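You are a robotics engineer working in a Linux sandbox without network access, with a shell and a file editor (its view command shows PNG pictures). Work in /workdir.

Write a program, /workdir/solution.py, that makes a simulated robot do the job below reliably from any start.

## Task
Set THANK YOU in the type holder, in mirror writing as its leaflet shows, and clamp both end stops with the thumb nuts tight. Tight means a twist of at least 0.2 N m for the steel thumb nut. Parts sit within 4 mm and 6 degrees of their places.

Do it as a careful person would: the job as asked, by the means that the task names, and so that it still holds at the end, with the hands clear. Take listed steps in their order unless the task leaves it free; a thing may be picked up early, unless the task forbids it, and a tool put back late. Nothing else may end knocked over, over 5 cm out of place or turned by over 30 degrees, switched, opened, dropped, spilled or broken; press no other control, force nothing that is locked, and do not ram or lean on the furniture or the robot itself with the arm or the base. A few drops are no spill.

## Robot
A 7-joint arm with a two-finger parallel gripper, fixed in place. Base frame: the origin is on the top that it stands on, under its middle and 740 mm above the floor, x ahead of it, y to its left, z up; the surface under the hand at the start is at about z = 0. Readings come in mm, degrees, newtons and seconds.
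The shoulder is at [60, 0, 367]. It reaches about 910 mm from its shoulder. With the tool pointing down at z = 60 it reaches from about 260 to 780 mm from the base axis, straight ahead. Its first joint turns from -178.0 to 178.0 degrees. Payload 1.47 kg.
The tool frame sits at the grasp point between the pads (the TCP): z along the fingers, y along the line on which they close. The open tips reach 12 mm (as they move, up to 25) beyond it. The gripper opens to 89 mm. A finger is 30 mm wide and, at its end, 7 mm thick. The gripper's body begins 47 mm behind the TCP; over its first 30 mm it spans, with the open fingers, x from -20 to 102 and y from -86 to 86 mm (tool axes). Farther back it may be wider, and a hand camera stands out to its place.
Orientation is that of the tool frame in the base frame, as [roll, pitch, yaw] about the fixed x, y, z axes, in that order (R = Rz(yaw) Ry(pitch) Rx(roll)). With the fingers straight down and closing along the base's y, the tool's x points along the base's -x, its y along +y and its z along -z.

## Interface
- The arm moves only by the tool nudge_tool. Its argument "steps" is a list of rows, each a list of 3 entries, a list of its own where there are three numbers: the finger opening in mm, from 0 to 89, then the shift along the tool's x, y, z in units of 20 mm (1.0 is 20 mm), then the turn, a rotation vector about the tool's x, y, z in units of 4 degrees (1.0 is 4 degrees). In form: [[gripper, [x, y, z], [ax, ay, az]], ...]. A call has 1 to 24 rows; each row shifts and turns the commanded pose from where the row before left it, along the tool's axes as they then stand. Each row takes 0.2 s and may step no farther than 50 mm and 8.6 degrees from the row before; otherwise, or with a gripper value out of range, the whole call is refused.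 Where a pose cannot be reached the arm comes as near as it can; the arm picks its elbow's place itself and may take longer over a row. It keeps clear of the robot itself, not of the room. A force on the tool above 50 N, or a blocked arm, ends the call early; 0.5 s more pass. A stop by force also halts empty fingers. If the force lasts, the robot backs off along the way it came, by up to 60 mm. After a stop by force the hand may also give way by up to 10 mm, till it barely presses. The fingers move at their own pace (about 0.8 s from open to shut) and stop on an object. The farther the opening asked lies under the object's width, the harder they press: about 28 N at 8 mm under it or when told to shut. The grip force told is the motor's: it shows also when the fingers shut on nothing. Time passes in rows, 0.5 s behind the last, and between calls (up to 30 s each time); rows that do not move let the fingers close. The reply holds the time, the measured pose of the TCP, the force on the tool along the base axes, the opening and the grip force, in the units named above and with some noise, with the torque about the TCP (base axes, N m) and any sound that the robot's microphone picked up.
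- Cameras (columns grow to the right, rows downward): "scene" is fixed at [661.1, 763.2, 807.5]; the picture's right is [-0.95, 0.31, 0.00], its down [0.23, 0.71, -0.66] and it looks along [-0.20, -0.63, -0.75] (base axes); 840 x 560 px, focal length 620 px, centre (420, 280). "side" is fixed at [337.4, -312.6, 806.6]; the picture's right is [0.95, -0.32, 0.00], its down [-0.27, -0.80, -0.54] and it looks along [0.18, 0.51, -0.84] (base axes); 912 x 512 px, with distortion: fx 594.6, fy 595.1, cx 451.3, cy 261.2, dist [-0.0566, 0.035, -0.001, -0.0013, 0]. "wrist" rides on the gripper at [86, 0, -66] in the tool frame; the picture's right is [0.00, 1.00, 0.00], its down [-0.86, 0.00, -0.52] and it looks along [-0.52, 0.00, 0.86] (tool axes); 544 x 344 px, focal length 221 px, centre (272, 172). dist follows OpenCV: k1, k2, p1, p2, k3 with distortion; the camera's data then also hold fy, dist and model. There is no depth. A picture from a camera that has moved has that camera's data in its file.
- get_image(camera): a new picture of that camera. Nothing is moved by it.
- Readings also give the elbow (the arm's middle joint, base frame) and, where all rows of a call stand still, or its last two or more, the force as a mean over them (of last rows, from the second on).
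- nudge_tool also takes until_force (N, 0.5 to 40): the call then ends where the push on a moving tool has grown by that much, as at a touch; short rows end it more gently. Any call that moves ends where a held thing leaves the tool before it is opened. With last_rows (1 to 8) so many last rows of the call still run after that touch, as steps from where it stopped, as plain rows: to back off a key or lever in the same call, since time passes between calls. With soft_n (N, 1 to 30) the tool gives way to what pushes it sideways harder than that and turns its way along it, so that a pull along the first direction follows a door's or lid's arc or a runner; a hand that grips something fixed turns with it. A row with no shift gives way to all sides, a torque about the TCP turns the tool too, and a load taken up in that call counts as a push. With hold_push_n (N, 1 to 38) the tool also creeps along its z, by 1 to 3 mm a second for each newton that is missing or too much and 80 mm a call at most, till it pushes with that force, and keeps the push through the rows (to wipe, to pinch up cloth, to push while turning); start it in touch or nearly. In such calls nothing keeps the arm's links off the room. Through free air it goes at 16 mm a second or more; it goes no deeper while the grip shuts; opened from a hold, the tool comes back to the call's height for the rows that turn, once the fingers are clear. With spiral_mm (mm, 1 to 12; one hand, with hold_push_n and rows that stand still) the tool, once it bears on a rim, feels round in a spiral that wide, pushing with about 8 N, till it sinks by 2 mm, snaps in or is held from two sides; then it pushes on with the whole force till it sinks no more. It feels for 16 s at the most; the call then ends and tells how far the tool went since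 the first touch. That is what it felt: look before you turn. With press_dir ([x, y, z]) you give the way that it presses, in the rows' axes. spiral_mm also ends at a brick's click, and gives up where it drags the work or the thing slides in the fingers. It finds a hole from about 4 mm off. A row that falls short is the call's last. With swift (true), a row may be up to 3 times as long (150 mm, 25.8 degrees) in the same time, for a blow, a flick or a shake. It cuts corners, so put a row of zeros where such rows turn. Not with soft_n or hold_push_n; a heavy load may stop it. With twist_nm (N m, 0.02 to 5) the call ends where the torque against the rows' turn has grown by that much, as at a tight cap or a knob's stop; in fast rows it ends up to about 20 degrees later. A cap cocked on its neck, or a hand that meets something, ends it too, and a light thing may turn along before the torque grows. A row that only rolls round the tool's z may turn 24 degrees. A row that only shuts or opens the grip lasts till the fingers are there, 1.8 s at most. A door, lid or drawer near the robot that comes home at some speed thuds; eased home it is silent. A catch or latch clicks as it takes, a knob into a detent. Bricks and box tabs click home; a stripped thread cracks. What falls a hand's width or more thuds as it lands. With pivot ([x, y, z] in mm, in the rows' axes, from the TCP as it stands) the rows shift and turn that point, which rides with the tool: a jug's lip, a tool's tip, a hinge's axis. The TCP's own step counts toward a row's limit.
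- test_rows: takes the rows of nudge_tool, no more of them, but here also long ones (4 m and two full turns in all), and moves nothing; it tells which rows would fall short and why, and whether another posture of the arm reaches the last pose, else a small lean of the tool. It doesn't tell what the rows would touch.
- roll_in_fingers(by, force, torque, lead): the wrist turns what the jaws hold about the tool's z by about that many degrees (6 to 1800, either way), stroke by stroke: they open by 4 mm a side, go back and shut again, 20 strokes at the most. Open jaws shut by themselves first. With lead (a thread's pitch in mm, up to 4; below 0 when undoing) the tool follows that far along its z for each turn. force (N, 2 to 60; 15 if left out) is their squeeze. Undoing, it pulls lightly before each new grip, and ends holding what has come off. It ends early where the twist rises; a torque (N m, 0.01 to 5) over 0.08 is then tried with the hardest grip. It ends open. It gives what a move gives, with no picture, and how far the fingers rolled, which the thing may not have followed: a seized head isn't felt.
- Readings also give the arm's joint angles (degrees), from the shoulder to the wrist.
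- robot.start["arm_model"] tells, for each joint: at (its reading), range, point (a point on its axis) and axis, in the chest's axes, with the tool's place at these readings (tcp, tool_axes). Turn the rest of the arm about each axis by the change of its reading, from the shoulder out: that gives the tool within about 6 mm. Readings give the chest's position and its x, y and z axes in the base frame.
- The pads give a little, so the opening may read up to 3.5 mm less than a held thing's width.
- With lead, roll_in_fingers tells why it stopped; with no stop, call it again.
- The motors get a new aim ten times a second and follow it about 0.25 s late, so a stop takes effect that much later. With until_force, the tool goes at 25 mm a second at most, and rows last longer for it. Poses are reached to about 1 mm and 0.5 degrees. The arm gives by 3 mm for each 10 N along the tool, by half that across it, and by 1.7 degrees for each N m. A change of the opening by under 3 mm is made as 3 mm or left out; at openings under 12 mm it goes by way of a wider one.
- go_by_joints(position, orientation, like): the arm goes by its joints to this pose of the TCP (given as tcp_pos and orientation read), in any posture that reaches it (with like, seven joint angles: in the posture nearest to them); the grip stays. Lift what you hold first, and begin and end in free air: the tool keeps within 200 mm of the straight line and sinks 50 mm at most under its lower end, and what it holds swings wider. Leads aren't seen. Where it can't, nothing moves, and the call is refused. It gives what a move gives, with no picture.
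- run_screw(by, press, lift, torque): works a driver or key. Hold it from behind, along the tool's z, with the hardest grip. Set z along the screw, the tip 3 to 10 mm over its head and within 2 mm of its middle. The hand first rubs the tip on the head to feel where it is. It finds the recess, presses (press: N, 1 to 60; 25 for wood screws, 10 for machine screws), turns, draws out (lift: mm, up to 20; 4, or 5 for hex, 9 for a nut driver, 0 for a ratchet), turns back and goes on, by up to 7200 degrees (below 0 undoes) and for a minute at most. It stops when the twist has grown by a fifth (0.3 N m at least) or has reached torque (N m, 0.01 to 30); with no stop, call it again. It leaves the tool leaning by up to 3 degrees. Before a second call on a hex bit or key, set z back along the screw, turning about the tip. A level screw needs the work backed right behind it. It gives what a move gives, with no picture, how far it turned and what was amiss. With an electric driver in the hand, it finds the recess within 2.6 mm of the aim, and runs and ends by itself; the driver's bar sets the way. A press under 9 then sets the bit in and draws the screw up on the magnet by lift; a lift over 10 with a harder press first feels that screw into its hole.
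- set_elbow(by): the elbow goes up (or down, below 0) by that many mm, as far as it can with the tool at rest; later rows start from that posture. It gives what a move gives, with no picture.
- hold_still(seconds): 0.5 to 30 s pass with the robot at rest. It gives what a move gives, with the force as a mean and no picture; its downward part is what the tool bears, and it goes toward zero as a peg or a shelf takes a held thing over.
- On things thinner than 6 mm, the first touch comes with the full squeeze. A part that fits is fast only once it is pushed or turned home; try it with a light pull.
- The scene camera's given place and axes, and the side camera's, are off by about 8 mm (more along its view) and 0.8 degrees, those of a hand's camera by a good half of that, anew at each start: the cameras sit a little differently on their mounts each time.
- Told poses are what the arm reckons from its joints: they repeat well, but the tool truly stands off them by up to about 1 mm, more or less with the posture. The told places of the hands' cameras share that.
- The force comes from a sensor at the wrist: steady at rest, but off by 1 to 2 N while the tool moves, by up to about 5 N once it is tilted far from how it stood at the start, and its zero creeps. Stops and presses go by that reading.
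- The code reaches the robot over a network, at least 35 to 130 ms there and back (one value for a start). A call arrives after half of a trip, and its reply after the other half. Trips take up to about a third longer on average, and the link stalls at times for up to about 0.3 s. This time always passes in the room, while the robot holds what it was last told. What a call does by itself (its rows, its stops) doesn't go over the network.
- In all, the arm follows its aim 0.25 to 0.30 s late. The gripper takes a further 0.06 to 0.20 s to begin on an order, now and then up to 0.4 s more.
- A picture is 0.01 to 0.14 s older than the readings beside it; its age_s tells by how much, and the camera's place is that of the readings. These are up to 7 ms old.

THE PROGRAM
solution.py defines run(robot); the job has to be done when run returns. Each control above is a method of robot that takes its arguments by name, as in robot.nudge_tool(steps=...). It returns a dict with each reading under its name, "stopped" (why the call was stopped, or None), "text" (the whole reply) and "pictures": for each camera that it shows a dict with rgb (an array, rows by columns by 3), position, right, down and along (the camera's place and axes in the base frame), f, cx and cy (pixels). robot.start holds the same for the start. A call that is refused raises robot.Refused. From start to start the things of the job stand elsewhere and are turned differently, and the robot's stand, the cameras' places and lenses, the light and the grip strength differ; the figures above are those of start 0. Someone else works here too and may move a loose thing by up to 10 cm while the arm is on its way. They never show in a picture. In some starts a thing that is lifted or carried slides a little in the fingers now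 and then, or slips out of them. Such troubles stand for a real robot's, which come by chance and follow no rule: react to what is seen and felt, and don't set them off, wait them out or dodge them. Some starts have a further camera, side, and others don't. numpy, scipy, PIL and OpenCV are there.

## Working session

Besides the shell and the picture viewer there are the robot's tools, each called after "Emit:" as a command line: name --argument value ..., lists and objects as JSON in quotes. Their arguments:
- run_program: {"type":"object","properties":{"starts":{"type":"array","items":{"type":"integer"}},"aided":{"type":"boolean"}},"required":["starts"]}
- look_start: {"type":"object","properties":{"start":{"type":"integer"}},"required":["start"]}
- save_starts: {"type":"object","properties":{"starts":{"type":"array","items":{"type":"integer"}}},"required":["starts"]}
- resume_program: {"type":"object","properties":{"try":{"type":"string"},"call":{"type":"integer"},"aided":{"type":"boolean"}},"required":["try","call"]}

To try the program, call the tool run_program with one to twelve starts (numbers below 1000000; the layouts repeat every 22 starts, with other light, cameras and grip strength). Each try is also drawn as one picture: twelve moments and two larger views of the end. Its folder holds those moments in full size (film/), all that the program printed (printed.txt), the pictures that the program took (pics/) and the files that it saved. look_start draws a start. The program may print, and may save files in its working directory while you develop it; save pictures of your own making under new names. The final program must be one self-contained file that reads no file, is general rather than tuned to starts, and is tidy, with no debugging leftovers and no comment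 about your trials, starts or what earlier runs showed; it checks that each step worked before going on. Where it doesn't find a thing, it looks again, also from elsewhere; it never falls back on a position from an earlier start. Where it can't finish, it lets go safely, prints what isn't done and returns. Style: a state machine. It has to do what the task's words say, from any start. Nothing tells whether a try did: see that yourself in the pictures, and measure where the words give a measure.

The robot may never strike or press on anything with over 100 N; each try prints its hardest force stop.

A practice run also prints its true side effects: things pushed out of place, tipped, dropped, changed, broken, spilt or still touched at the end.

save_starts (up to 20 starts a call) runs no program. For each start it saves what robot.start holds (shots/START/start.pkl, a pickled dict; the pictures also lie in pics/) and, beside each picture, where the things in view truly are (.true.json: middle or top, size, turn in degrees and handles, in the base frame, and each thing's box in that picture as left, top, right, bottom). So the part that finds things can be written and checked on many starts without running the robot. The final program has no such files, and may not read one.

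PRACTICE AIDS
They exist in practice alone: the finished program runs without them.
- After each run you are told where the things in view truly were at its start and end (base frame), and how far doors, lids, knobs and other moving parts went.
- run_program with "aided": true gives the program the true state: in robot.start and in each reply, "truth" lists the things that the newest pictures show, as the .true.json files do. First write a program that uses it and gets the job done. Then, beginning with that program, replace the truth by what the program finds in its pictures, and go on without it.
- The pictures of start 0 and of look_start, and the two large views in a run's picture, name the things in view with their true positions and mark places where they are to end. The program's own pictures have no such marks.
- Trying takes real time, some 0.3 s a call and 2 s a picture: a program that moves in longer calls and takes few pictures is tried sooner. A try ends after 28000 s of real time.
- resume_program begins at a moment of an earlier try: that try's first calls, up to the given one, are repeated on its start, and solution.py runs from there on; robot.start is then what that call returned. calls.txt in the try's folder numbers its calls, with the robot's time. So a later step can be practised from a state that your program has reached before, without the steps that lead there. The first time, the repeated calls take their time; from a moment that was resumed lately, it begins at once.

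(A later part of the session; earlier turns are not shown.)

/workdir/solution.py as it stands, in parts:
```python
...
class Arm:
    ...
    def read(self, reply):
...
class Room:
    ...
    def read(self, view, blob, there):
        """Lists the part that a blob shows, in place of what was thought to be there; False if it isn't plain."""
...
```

Emit:
run_program --starts '[22046,22047,22048,22049,22050,22051,22052,22053,22054,22055]'

```text
start 22046: the program ran to its end; ended at 657 s after 475 calls; force stops 0; side effects: none; picture: runs/084_start22046/film.png
truly, at the start (base frame, mm): type holder middle [123.0, 350.0, 19.0], turned -30.0 degrees; letter t type middle [186.0, 510.0, 12.0], turned 154.0 degrees; letter h type middle [174.0, 22.0, 12.0], turned 58.0 degrees; letter a type middle [258.0, 739.0, 12.0], turned 129.0 degrees; letter n type middle [317.0, 188.0, 12.0], turned -163.0 degrees; letter k type middle [155.0, 633.0, 12.0], turned 70.0 degrees; brass space middle [301.0, 102.0, 10.0], turned 109.0 degrees; letter y type middle [415.0, 605.0, 12.0], turned 83.0 degrees; letter o type middle [239.0, 190.0, 12.0], turned -97.0 degrees; letter u type middle [287.0, 383.0, 12.0], turned -172.0 degrees; black end stop middle [390.0, 362.0, 8.0], turned -9.0 degrees; black end stop middle [381.0, 228.0, 8.0], turned -20.0 degrees; steel thumb nut middle [348.0, 452.0, 7.0], turned 51.0 degrees; steel thumb nut middle [381.0, 116.0, 7.0], turned 69.0 degrees; type leaflet middle [564.0, 437.0, 133.0], turned -88.0 degrees; stamped proof lid middle [590.0, -20.0, 13.0], turned -96.0 degrees
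truly, at the end (base frame, mm): type holder middle [123.0, 350.0, 19.0], turned -30.0 degrees; letter t type middle [64.0, 384.0, 32.0], turned 150.0 degrees; letter h type middle [78.0, 375.0, 32.0], turned 150.0 degrees; letter a type middle [93.0, 367.0, 32.0], turned 150.0 degrees; letter n type middle [108.0, 358.0, 32.0], turned -30.0 degrees; letter k type middle [123.0, 350.0, 32.0], turned 151.0 degrees; brass space middle [136.0, 342.0, 30.0], turned -29.0 degrees; letter y type middle [150.0, 335.0, 32.0], turned 151.0 degrees; letter o type middle [167.0, 325.0, 32.0], turned 151.0 degrees; letter u type middle [182.0, 316.0, 32.0], turned 151.0 degrees; black end stop middle [34.0, 401.0, 19.0], turned 150.0 degrees; black end stop middle [212.0, 299.0, 19.0], turned -30.0 degrees; steel thumb nut middle [23.0, 406.0, 33.0], turned -144.0 degrees; steel thumb nut middle [223.0, 293.0, 33.0], turned 92.0 degrees; letter v type middle [200.0, 90.0, 12.0], turned -90.0 degrees; letter e type middle [270.0, 615.0, 12.0], turned -87.0 degrees
THANK YOU is set and both end stops are clamped.
On the way: the H lies awkwardly (1x).
On the way: the A lies awkwardly (1x).

start 22047: the program ran to its end; ended at 1026 s after 685 calls; force stops 0; side effects: none; picture: runs/084_start22047/film.png
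truly, at the start (base frame, mm): type holder middle [190.0, 350.0, 19.0], turned -90.0 degrees; letter t type middle [91.0, 392.0, 12.0], turned 174.0 degrees; letter h type middle [101.0, 249.0, 12.0], turned -169.0 degrees; letter a type middle [250.0, 566.0, 12.0], turned 126.0 degrees; letter n type middle [298.0, 36.0, 12.0], turned 110.0 degrees; letter k type middle [321.0, 598.0, 12.0], turned 60.0 degrees; brass space middle [411.0, 37.0, 10.0], turned 2.0 degrees; letter y type middle [69.0, 749.0, 12.0], turned 32.0 degrees; letter o type middle [274.0, 128.0, 12.0], turned -160.0 degrees; letter u type middle [274.0, 676.0, 12.0], turned -91.0 degrees; black end stop middle [291.0, 467.0, 8.0], turned -61.0 degrees; black end stop middle [226.0, 95.0, 8.0], turned -79.0 degrees; steel thumb nut middle [392.0, 717.0, 7.0], turned 36.0 degrees; steel thumb nut middle [317.0, 245.0, 7.0], turned -17.0 degrees; type leaflet middle [498.0, 330.0, 133.0], turned -92.0 degrees; letter e type middle [220.0, 615.0, 12.0], turned -87.0 degrees
truly, at the end (base frame, mm): type holder middle [206.0, 354.0, 19.0], turned -85.0 degrees; letter t type middle [200.0, 422.0, 32.0], turned 95.0 degrees; letter h type middle [202.0, 406.0, 32.0], turned 95.0 degrees; letter a type middle [203.0, 388.0, 32.0], turned 95.0 degrees; letter n type middle [204.0, 371.0, 32.0], turned -85.0 degrees; letter k type middle [206.0, 354.0, 32.0], turned 95.0 degrees; brass space middle [207.0, 339.0, 30.0], turned 95.0 degrees; letter y type middle [209.0, 323.0, 32.0], turned 95.0 degrees; letter o type middle [210.0, 305.0, 32.0], turned -85.0 degrees; letter u type middle [212.0, 288.0, 32.0], turned 95.0 degrees; black end stop middle [197.0, 456.0, 19.0], turned 95.0 degrees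; black end stop middle [215.0, 253.0, 19.0], turned -85.0 degrees; steel thumb nut middle [216.0, 240.0, 33.0], turned 108.0 degrees; steel thumb nut middle [196.0, 469.0, 33.0], turned 128.0 degrees; letter v type middle [150.0, 90.0, 12.0], turned -90.0 degrees; letter e type middle [220.0, 615.0, 12.0], turned -87.0 degrees
THANK YOU is set and both end stops are clamped.
On the way: the holder stands in the way of the hand (1x).
On the way: the H lies awkwardly (1x).
On the way: the A has slid in the fingers (1x).
On the way: the K has slid in the fingers (1x).
On the way: the Y lies awkwardly (1x).
On the way: the U has slid in the fingers (1x).
On the way: the stop lies awkwardly (3x).
On the way: the stop slipped out of the fingers (1x).
On the way: the nut lies awkwardly (1x).

start 22048: the program ran to its end; ended at 666 s after 457 calls; force stops 0; side effects: none; picture: runs/084_start22048/film.png
truly, at the start (base frame, mm): type holder middle [240.0, -141.0, 19.0], turned -114.0 degrees; letter t type middle [553.0, -315.0, 12.0], turned 108.0 degrees; letter h type middle [-69.0, -313.0, 12.0], turned 145.0 degrees; letter a type middle [580.0, -453.0, 12.0], turned 75.0 degrees; letter n type middle [-103.0, -439.0, 12.0], turned 71.0 degrees; letter k type middle [471.0, -305.0, 12.0], turned 121.0 degrees; brass space middle [20.0, -309.0, 10.0], turned -138.0 degrees; letter y type middle [557.0, -106.0, 12.0], turned -99.0 degrees; letter o type middle [64.0, -343.0, 12.0], turned -29.0 degrees; letter u type middle [478.0, -257.0, 12.0], turned -90.0 degrees; black end stop middle [295.0, -365.0, 8.0], turned 102.0 degrees; black end stop middle [-166.0, -315.0, 8.0], turned -90.0 degrees; steel thumb nut middle [59.0, -223.0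, 7.0], turned -44.0 degrees; steel thumb nut middle [-17.0, -252.0, 7.0], turned 19.0 degrees; type leaflet middle [262.0, -528.0, 133.0], turned -179.0 degrees; stamped proof lid middle [-120.0, -590.0, 13.0], turned 174.0 degrees
truly, at the end (base frame, mm): type holder middle [240.0, -141.0, 19.0], turned -114.0 degrees; letter t type middle [267.0, -78.0, 32.0], turned 66.0 degrees; letter h type middle [260.0, -93.0, 32.0], turned 66.0 degrees; letter a type middle [254.0, -109.0, 32.0], turned 66.0 degrees; letter n type middle [247.0, -125.0, 32.0], turned -114.0 degrees; letter k type middle [240.0, -140.0, 32.0], turned 66.0 degrees; brass space middle [234.0, -155.0, 30.0], turned -114.0 degrees; letter y type middle [227.0, -169.0, 32.0], turned 66.0 degrees; letter o type middle [220.0, -186.0, 32.0], turned -113.0 degrees; letter u type middle [213.0, -202.0, 32.0], turned 67.0 degrees; black end stop middle [282.0, -47.0, 19.0], turned 66.0 degrees; black end stop middle [198.0, -234.0, 19.0], turned -114.0 degrees; steel thumb nut middle [286.0, -36.0, 33.0], turned 162.0 degrees; steel thumb nut middle [193.0, -246.0, 33.0], turned -106.0 degrees; letter v type middle [-10.0, -200.0, 12.0], turned -180.0 degrees; letter e type middle [515.0, -270.0, 12.0], turned -177.0 degrees
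THANK YOU is set and both end stops are clamped.
On the way: the space is no longer where it was seen (1x).

start 22049: the program ran to its end; ended at 1025 s after 712 calls; force stops 0; side effects: none; picture: runs/084_start22049/film.png
truly, at the start (base frame, mm): type holder middle [358.0, 41.0, 19.0], turned -143.0 degrees; letter t type middle [324.0, 213.0, 12.0], turned 165.0 degrees; letter h type middle [188.0, -146.0, 12.0], turned 171.0 degrees; letter a type middle [504.0, 263.0, 12.0], turned -18.0 degrees; letter n type middle [162.0, -290.0, 12.0], turned 33.0 degrees; letter k type middle [354.0, 248.0, 12.0], turned -47.0 degrees; brass space middle [209.0, 116.0, 10.0], turned 27.0 degrees; letter y type middle [191.0, 34.0, 12.0], turned -26.0 degrees; letter o type middle [259.0, -171.0, 12.0], turned 24.0 degrees; letter u type middle [438.0, -58.0, 12.0], turned 139.0 degrees; black end stop middle [462.0, 14.0, 8.0], turned 69.0 degrees; black end stop middle [339.0, -245.0, 8.0], turned -109.0 degrees; steel thumb nut middle [357.0, 348.0, 7.0], turned -169.0 degrees; steel thumb nut middle [188.0, -252.0, 7.0], turned 49.0 degrees
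truly, at the end (base frame, mm): type holder middle [368.0, 27.0, 19.0], turned -138.0 degrees; letter t type middle [419.0, 73.0, 32.0], turned 43.0 degrees; letter h type middle [407.0, 62.0, 32.0], turned 43.0 degrees; letter a type middle [395.0, 51.0, 32.0], turned 43.0 degrees; letter n type middle [381.0, 39.0, 32.0], turned 43.0 degrees; letter k type middle [369.0, 28.0, 32.0], turned 42.0 degrees; brass space middle [357.0, 17.0, 30.0], turned 42.0 degrees; letter y type middle [346.0, 6.0, 32.0], turned 42.0 degrees; letter o type middle [332.0, -6.0, 32.0], turned 42.0 degrees; letter u type middle [319.0, -18.0, 32.0], turned 43.0 degrees; black end stop middle [445.0, 97.0, 19.0], turned 43.0 degrees; black end stop middle [293.0, -42.0, 19.0], turned -138.0 degrees; steel thumb nut middle [284.0, -50.0, 33.0], turned 75.0 degrees; steel thumb nut middle [453.0, 105.0, 33.0], turned -100.0 degrees; letter v type middle [134.0, -78.0, 12.0], turned -135.0 degrees; type leaflet middle [620.0, -111.0, 133.0], turned -139.0 degrees
THANK YOU is set and both end stops are clamped.
On the way: the holder stands in the way of the hand (1x).
On the way: the T slipped out of the fingers (1x).
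On the way: the H lies awkwardly (1x).
On the way: the N has slid in the fingers (1x).
On the way: the K slipped out of the fingers (1x).
On the way: the K lies awkwardly (1x).
On the way: the space lies awkwardly (1x).
On the way: the Y lies awkwardly (1x).
On the way: the O has slid in the fingers (1x).

start 22050: the program ran to its end; ended at 709 s after 501 calls; force stops 0; side effects: none; picture: runs/084_start22050/film.png
truly, at the start (base frame, mm): type holder middle [88.0, 366.0, 19.0], turned -6.0 degrees; letter t type middle [133.0, 495.0, 12.0], turned 78.0 degrees; letter h type middle [389.0, 132.0, 12.0], turned -27.0 degrees; letter a type middle [195.0, 475.0, 12.0], turned 45.0 degrees; letter n type middle [224.0, 171.0, 12.0], turned 114.0 degrees; letter k type middle [215.0, 724.0, 12.0], turned -132.0 degrees; brass space middle [137.0, 224.0, 10.0], turned 123.0 degrees; letter y type middle [347.0, 494.0, 12.0], turned 65.0 degrees; letter o type middle [298.0, 379.0, 12.0], turned -35.0 degrees; letter u type middle [26.0, 665.0, 12.0], turned 110.0 degrees; black end stop middle [276.0, 589.0, 8.0], turned -103.0 degrees; black end stop middle [334.0, 285.0, 8.0], turned 145.0 degrees; steel thumb nut middle [102.0, 636.0, 7.0], turned -122.0 degrees; steel thumb nut middle [244.0, 225.0, 7.0], turned 112.0 degrees; letter e type middle [220.0, 665.0, 12.0], turned -87.0 degrees
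truly, at the end (base frame, mm): type holder middle [88.0, 365.0, 19.0], turned -6.0 degrees; letter t type middle [21.0, 373.0, 32.0], turned 174.0 degrees; letter h type middle [37.0, 371.0, 32.0], turned 174.0 degrees; letter a type middle [54.0, 369.0, 32.0], turned 174.0 degrees; letter n type middle [71.0, 367.0, 32.0], turned -6.0 degrees; letter k type middle [88.0, 366.0, 32.0], turned 174.0 degrees; brass space middle [104.0, 363.0, 30.0], turned 174.0 degrees; letter y type middle [120.0, 362.0, 32.0], turned 174.0 degrees; letter o type middle [137.0, 360.0, 32.0], turned 174.0 degrees; letter u type middle [154.0, 358.0, 32.0], turned 174.0 degrees; black end stop middle [190.0, 355.0, 19.0], turned -6.0 degrees; black end stop middle [-13.0, 376.0, 19.0], turned 174.0 degrees; steel thumb nut middle [202.0, 353.0, 33.0], turned 39.0 degrees; steel thumb nut middle [-26.0, 378.0, 33.0], turned 127.0 degrees; letter v type middle [150.0, 140.0, 12.0], turned -90.0 degrees; letter r type middle [220.0, 80.0, 12.0], turned -90.0 degrees
THANK YOU is set and both end stops are clamped.
On the way: the K lies awkwardly (1x).
On the way: the space lies awkwardly (1x).

start 22051: the program ran to its end; ended at 679 s after 477 calls; force stops 0; side effects: none; picture: runs/084_start22051/film.png
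truly, at the start (base frame, mm): type holder middle [108.0, 438.0, 19.0], turned -80.0 degrees; letter t type middle [354.0, 493.0, 12.0], turned 135.0 degrees; letter h type middle [376.0, 3.0, 12.0], turned -12.0 degrees; letter a type middle [412.0, 149.0, 12.0], turned -45.0 degrees; letter n type middle [286.0, 4.0, 12.0], turned -168.0 degrees; letter k type middle [454.0, 571.0, 12.0], turned 82.0 degrees; brass space middle [253.0, 234.0, 10.0], turned 121.0 degrees; letter y type middle [272.0, 702.0, 12.0], turned 108.0 degrees; letter o type middle [358.0, 73.0, 12.0], turned 167.0 degrees; letter u type middle [258.0, 315.0, 12.0], turned 35.0 degrees; black end stop middle [371.0, 309.0, 8.0], turned 170.0 degrees; black end stop middle [300.0, 68.0, 8.0], turned 78.0 degrees; steel thumb nut middle [309.0, 389.0, 7.0], turned 111.0 degrees; steel thumb nut middle [404.0, -122.0, 7.0], turned 180.0 degrees; type leaflet middle [563.0, 221.0, 133.0], turned -94.0 degrees; letter v type middle [200.0, -10.0, 12.0], turned -90.0 degrees
truly, at the end (base frame, mm): type holder middle [108.0, 438.0, 19.0], turned -80.0 degrees; letter t type middle [96.0, 505.0, 32.0], turned 100.0 degrees; letter h type middle [99.0, 489.0, 32.0], turned 100.0 degrees; letter a type middle [102.0, 472.0, 32.0], turned 100.0 degrees; letter n type middle [105.0, 455.0, 32.0], turned 100.0 degrees; letter k type middle [108.0, 438.0, 32.0], turned 100.0 degrees; brass space middle [111.0, 422.0, 30.0], turned 100.0 degrees; letter y type middle [114.0, 407.0, 32.0], turned 100.0 degrees; letter o type middle [116.0, 389.0, 32.0], turned -80.0 degrees; letter u type middle [119.0, 372.0, 32.0], turned 100.0 degrees; black end stop middle [90.0, 539.0, 19.0], turned 100.0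 degrees; black end stop middle [126.0, 337.0, 19.0], turned -80.0 degrees; steel thumb nut middle [88.0, 551.0, 33.0], turned -103.0 degrees; steel thumb nut middle [128.0, 325.0, 33.0], turned 179.0 degrees; letter e type middle [270.0, 515.0, 12.0], turned -87.0 degrees
THANK YOU is set and both end stops are clamped.
On the way: the Y lies awkwardly (1x).

start 22052: the program ran to its end; ended at 813 s after 563 calls; force stops 0; side effects: none; picture: runs/084_start22052/film.png
truly, at the start (base frame, mm): type holder middle [222.0, 350.0, 19.0], turned 85.0 degrees; letter t type middle [269.0, 627.0, 12.0], turned 126.0 degrees; letter h type middle [373.0, 426.0, 12.0], turned 25.0 degrees; letter a type middle [305.0, 495.0, 12.0], turned -49.0 degrees; letter n type middle [187.0, 30.0, 12.0], turned 102.0 degrees; letter k type middle [233.0, 749.0, 12.0], turned 123.0 degrees; brass space middle [361.0, 185.0, 10.0], turned 111.0 degrees; letter y type middle [23.0, 562.0, 12.0], turned -86.0 degrees; letter o type middle [313.0, 240.0, 12.0], turned 63.0 degrees; letter u type middle [421.0, 710.0, 12.0], turned -134.0 degrees; black end stop middle [361.0, 516.0, 8.0], turned -47.0 degrees; black end stop middle [331.0, 316.0, 8.0], turned 30.0 degrees; steel thumb nut middle [293.0, 674.0, 7.0], turned -73.0 degrees; steel thumb nut middle [305.0, 153.0, 7.0], turned 160.0 degrees; letter v type middle [150.0, 140.0, 12.0], turned -90.0 degrees; letter r type middle [220.0, 80.0, 12.0], turned -90.0 degrees
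truly, at the end (base frame, mm): type holder middle [229.0, 342.0, 19.0], turned 86.0 degrees; letter t type middle [234.0, 411.0, 32.0], turned 86.0 degrees; letter h type middle [232.0, 394.0, 32.0], turned 86.0 degrees; letter a type middle [231.0, 377.0, 32.0], turned 86.0 degrees; letter n type middle [230.0, 360.0, 32.0], turned -94.0 degrees; letter k type middle [228.0, 343.0, 32.0], turned 86.0 degrees; brass space middle [227.0, 326.0, 30.0], turned 86.0 degrees; letter y type middle [227.0, 311.0, 32.0], turned 86.0 degrees; letter o type middle [225.0, 293.0, 32.0], turned 86.0 degrees; letter u type middle [224.0, 275.0, 32.0], turned 86.0 degrees; black end stop middle [222.0, 240.0, 19.0], turned -94.0 degrees; black end stop middle [236.0, 445.0, 19.0], turned 86.0 degrees; steel thumb nut middle [221.0, 228.0, 33.0], turned -178.0 degrees; steel thumb nut middle [237.0, 457.0, 33.0], turned -90.0 degrees; letter v type middle [150.0, 140.0, 12.0], turned -90.0 degrees; letter r type middle [220.0, 80.0, 12.0], turned -90.0 degrees
THANK YOU is set and both end stops are clamped.
On the way: the T is no longer where it was seen (1x).
On the way: the N lies awkwardly (1x).
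On the way: the K lies awkwardly (1x).
On the way: the U lies awkwardly (1x).
On the way: the holder stands in the way of the hand (1x).

start 22053: the program ran to its end; ended at 689 s after 492 calls; force stops 0; side effects: none; picture: runs/084_start22053/film.png
truly, at the start (base frame, mm): type holder middle [245.0, 318.0, 19.0], turned 85.0 degrees; letter t type middle [144.0, 434.0, 12.0], turned 113.0 degrees; letter h type middle [347.0, -21.0, 12.0], turned -156.0 degrees; letter a type middle [210.0, 490.0, 12.0], turned -136.0 degrees; letter n type middle [313.0, 19.0, 12.0], turned 73.0 degrees; letter k type middle [137.0, 277.0, 12.0], turned 159.0 degrees; brass space middle [355.0, 246.0, 10.0], turned -109.0 degrees; letter y type middle [81.0, 342.0, 12.0], turned 127.0 degrees; letter o type middle [379.0, 305.0, 12.0], turned -20.0 degrees; letter u type middle [395.0, 552.0, 12.0], turned 127.0 degrees; black end stop middle [355.0, 424.0, 8.0], turned -142.0 degrees; black end stop middle [323.0, 157.0, 8.0], turned 90.0 degrees; steel thumb nut middle [127.0, 380.0, 7.0], turned -114.0 degrees; steel thumb nut middle [394.0, 149.0, 7.0], turned 58.0 degrees; type leaflet middle [570.0, 273.0, 133.0], turned -89.0 degrees; stamped proof lid middle [590.0, -70.0, 13.0], turned -96.0 degrees
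truly, at the end (base frame, mm): type holder middle [244.0, 318.0, 19.0], turned 85.0 degrees; letter t type middle [250.0, 385.0, 32.0], turned 85.0 degrees; letter h type middle [248.0, 369.0, 32.0], turned 85.0 degrees; letter a type middle [247.0, 352.0, 32.0], turned 85.0 degrees; letter n type middle [246.0, 335.0, 32.0], turned 85.0 degrees; letter k type middle [244.0, 318.0, 32.0], turned 85.0 degrees; brass space middle [243.0, 302.0, 30.0], turned -95.0 degrees; letter y type middle [242.0, 287.0, 32.0], turned 85.0 degrees; letter o type middle [240.0, 269.0, 32.0], turned 85.0 degrees; letter u type middle [239.0, 251.0, 32.0], turned 85.0 degrees; black end stop middle [253.0, 421.0, 19.0], turned 86.0 degrees; black end stop middle [236.0, 215.0, 19.0], turned -94.0 degrees; steel thumb nut middle [235.0, 204.0, 33.0], turned 139.0 degrees; steel thumb nut middle [254.0, 432.0, 33.0], turned -119.0 degrees; letter e type middle [270.0, 565.0, 12.0], turned -87.0 degrees; letter v type middle [200.0, 40.0, 12.0], turned -90.0 degrees
THANK YOU is set and both end stops are clamped.
On the way: the K lies awkwardly (1x).
On the way: the nut slipped out of the fingers (1x).

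start 22054: the program ran to its end; ended at 728 s after 516 calls; force stops 0; side effects: none; picture: runs/084_start22054/film.png
truly, at the start (base frame, mm): type holder middle [240.0, 300.0, 19.0], turned -90.0 degrees; letter t type middle [356.0, 245.0, 12.0], turned -111.0 degrees; letter h type middle [324.0, 307.0, 12.0], turned -16.0 degrees; letter a type middle [114.0, 479.0, 12.0], turned -78.0 degrees; letter n type middle [326.0, 154.0, 12.0], turned -155.0 degrees; letter k type middle [413.0, 585.0, 12.0], turned 106.0 degrees; brass space middle [411.0, 194.0, 10.0], turned -10.0 degrees; letter y type middle [166.0, 504.0, 12.0], turned -167.0 degrees; letter o type middle [481.0, 22.0, 12.0], turned -103.0 degrees; letter u type middle [304.0, 522.0, 12.0], turned -168.0 degrees; black end stop middle [312.0, 459.0, 8.0], turned -3.0 degrees; black end stop middle [386.0, 339.0, 8.0], turned 37.0 degrees; steel thumb nut middle [404.0, 435.0, 7.0], turned -129.0 degrees; steel thumb nut middle [401.0, 35.0, 7.0], turned 94.0 degrees; type leaflet middle [569.0, 285.0, 133.0], turned -88.0 degrees; letter v type middle [200.0, 40.0, 12.0], turned -90.0 degrees
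truly, at the end (base frame, mm): type holder middle [240.0, 300.0, 19.0], turned -90.0 degrees; letter t type middle [240.0, 368.0, 32.0], turned 90.0 degrees; letter h type middle [240.0, 352.0, 32.0], turned 90.0 degrees; letter a type middle [240.0, 334.0, 32.0], turned 90.0 degrees; letter n type middle [240.0, 317.0, 32.0], turned -90.0 degrees; letter k type middle [240.0, 300.0, 32.0], turned 90.0 degrees; brass space middle [240.0, 284.0, 30.0], turned 90.0 degrees; letter y type middle [240.0, 269.0, 32.0], turned 90.0 degrees; letter o type middle [240.0, 251.0, 32.0], turned -90.0 degrees; letter u type middle [240.0, 233.0, 32.0], turned 90.0 degrees; black end stop middle [240.0, 197.0, 19.0], turned -91.0 degrees; black end stop middle [240.0, 402.0, 19.0], turned 91.0 degrees; steel thumb nut middle [240.0, 185.0, 33.0], turned -170.0 degrees; steel thumb nut middle [240.0, 415.0, 33.0], turned -87.0 degrees; letter v type middle [200.0, 40.0, 12.0], turned -90.0 degrees; letter e type middle [270.0, 565.0, 12.0], turned -87.0 degrees
THANK YOU is set and both end stops are clamped.
On the way: the T has slid in the fingers (1x).
On the way: the A has slid in the fingers (1x).
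On the way: the U has slid in the fingers (1x).

start 22055: the program ran to its end; ended at 730 s after 503 calls; force stops 0; side effects: none; picture: runs/084_start22055/film.png
truly, at the start (base frame, mm): type holder middle [346.0, 78.0, 19.0], turned -135.0 degrees; letter t type middle [529.0, 194.0, 12.0], turned 170.0 degrees; letter h type middle [160.0, -47.0, 12.0], turned 134.0 degrees; letter a type middle [582.0, 153.0, 12.0], turned 30.0 degrees; letter n type middle [333.0, -201.0, 12.0], turned 86.0 degrees; letter k type middle [527.0, 334.0, 12.0], turned -24.0 degrees; brass space middle [208.0, 76.0, 10.0], turned -134.0 degrees; letter y type middle [496.0, 299.0, 12.0], turned 4.0 degrees; letter o type middle [419.0, 39.0, 12.0], turned 125.0 degrees; letter u type middle [499.0, 79.0, 12.0], turned -58.0 degrees; black end stop middle [655.0, 268.0, 8.0], turned 142.0 degrees; black end stop middle [369.0, -142.0, 8.0], turned 30.0 degrees; steel thumb nut middle [411.0, 314.0, 7.0], turned 117.0 degrees; steel thumb nut middle [343.0, -53.0, 7.0], turned 162.0 degrees; letter e type middle [555.0, 244.0, 12.0], turned -132.0 degrees; type leaflet middle [628.0, -104.0, 133.0], turned -136.0 degrees
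truly, at the end (base frame, mm): type holder middle [356.0, 65.0, 19.0], turned -130.0 degrees; letter t type middle [400.0, 117.0, 32.0], turned 50.0 degrees; letter h type middle [389.0, 105.0, 32.0], turned 50.0 degrees; letter a type middle [378.0, 92.0, 32.0], turned 50.0 degrees; letter n type middle [367.0, 78.0, 32.0], turned -130.0 degrees; letter k type middle [356.0, 65.0, 32.0], turned 50.0 degrees; brass space middle [346.0, 53.0, 30.0], turned -130.0 degrees; letter y type middle [336.0, 41.0, 32.0], turned 51.0 degrees; letter o type middle [325.0, 27.0, 32.0], turned 50.0 degrees; letter u type middle [314.0, 14.0, 32.0], turned 50.0 degrees; black end stop middle [291.0, -14.0, 19.0], turned -130.0 degrees; black end stop middle [422.0, 145.0, 19.0], turned 51.0 degrees; steel thumb nut middle [283.0, -23.0, 33.0], turned 5.0 degrees; steel thumb nut middle [429.0, 154.0, 33.0], turned -96.0 degrees; letter v type middle [134.0, -78.0, 12.0], turned -135.0 degrees; letter e type middle [555.0, 244.0, 12.0], turned -132.0 degrees
THANK YOU is set and both end stops are clamped.
On the way: the holder stands in the way of the hand (1x).
On the way: the H lies awkwardly (1x).
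On the way: the space lies awkwardly (1x).
```

```bash
cd /workdir; cmp solution.py runs/084_start22055/solution.py && echo same; python3 - <<'EOF'
import glob,re,collections,cv2,numpy as np
D=sorted(glob.glob('runs/08[34]_start*')); c=collections.Counter(); n=collections.Counter()
for d in D:
    t=open(d+'/printed.txt').read(); seen=set()
    for m in re.finditer(r'On the way: (.*) \((\d+)x',t):
        k=next((k for k in('slipped','has slid','awkward','no longer','shut on nothing','holder stands','has moved') if k in m[1]),m[1]); c[k]+=int(m[2]); seen.add(k)
    n.update(seen); n['done']+='is set' in t
print(len(D),c,n)
ims=[cv2.putText(cv2.resize(cv2.imread(d+'/film.png')[600:880,643:1276],(400,177)),d[-5:],(3,170),0,0.5,(0,0,255),1) for d in D]; ims+=[ims[0]*0]*2
cv2.imwrite('dev/ends.png',np.vstack([np.hstack(ims[i:i+4]) for i in range(0,24,4)]))
EOF
```

```text
same
22 Counter({'awkward': 60, 'slipped': 20, 'has slid': 18, 'holder stands': 7, 'no longer': 3, 'shut on nothing': 2, 'has moved': 1}) Counter({'done': 22, 'awkward': 18, 'has slid': 8, 'slipped': 8, 'holder stands': 6, 'no longer': 3, 'shut on nothing': 2, 'has moved': 1})
```

View /workdir/dev/ends.png

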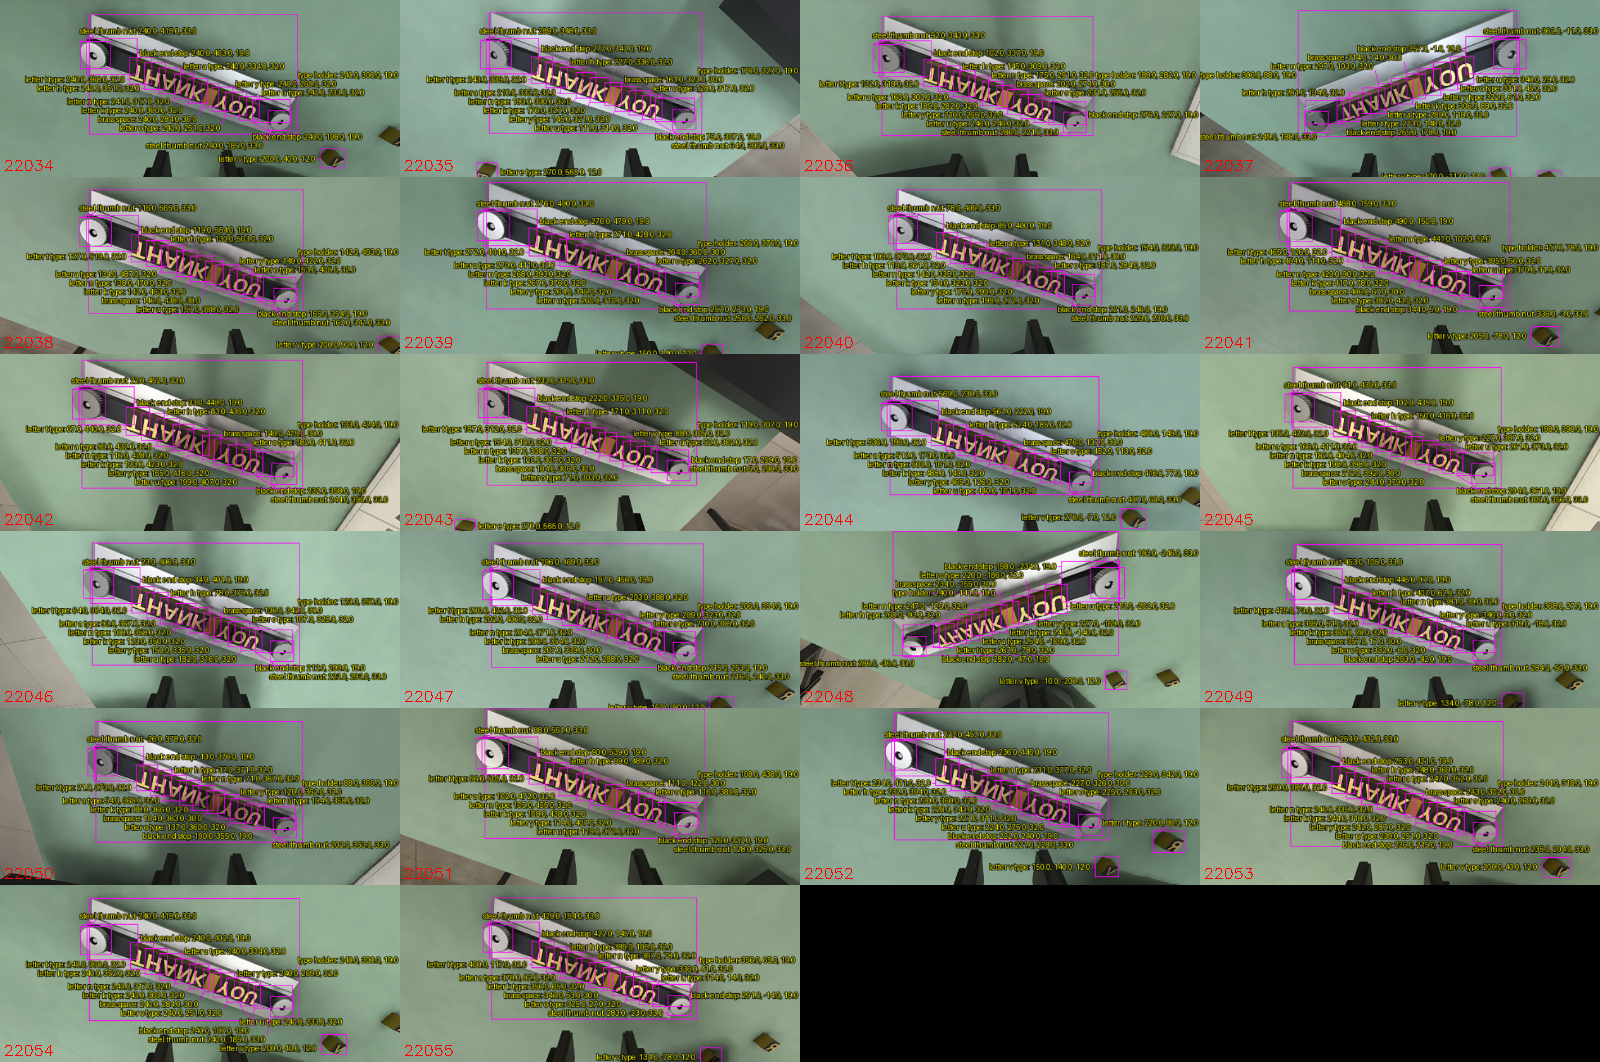

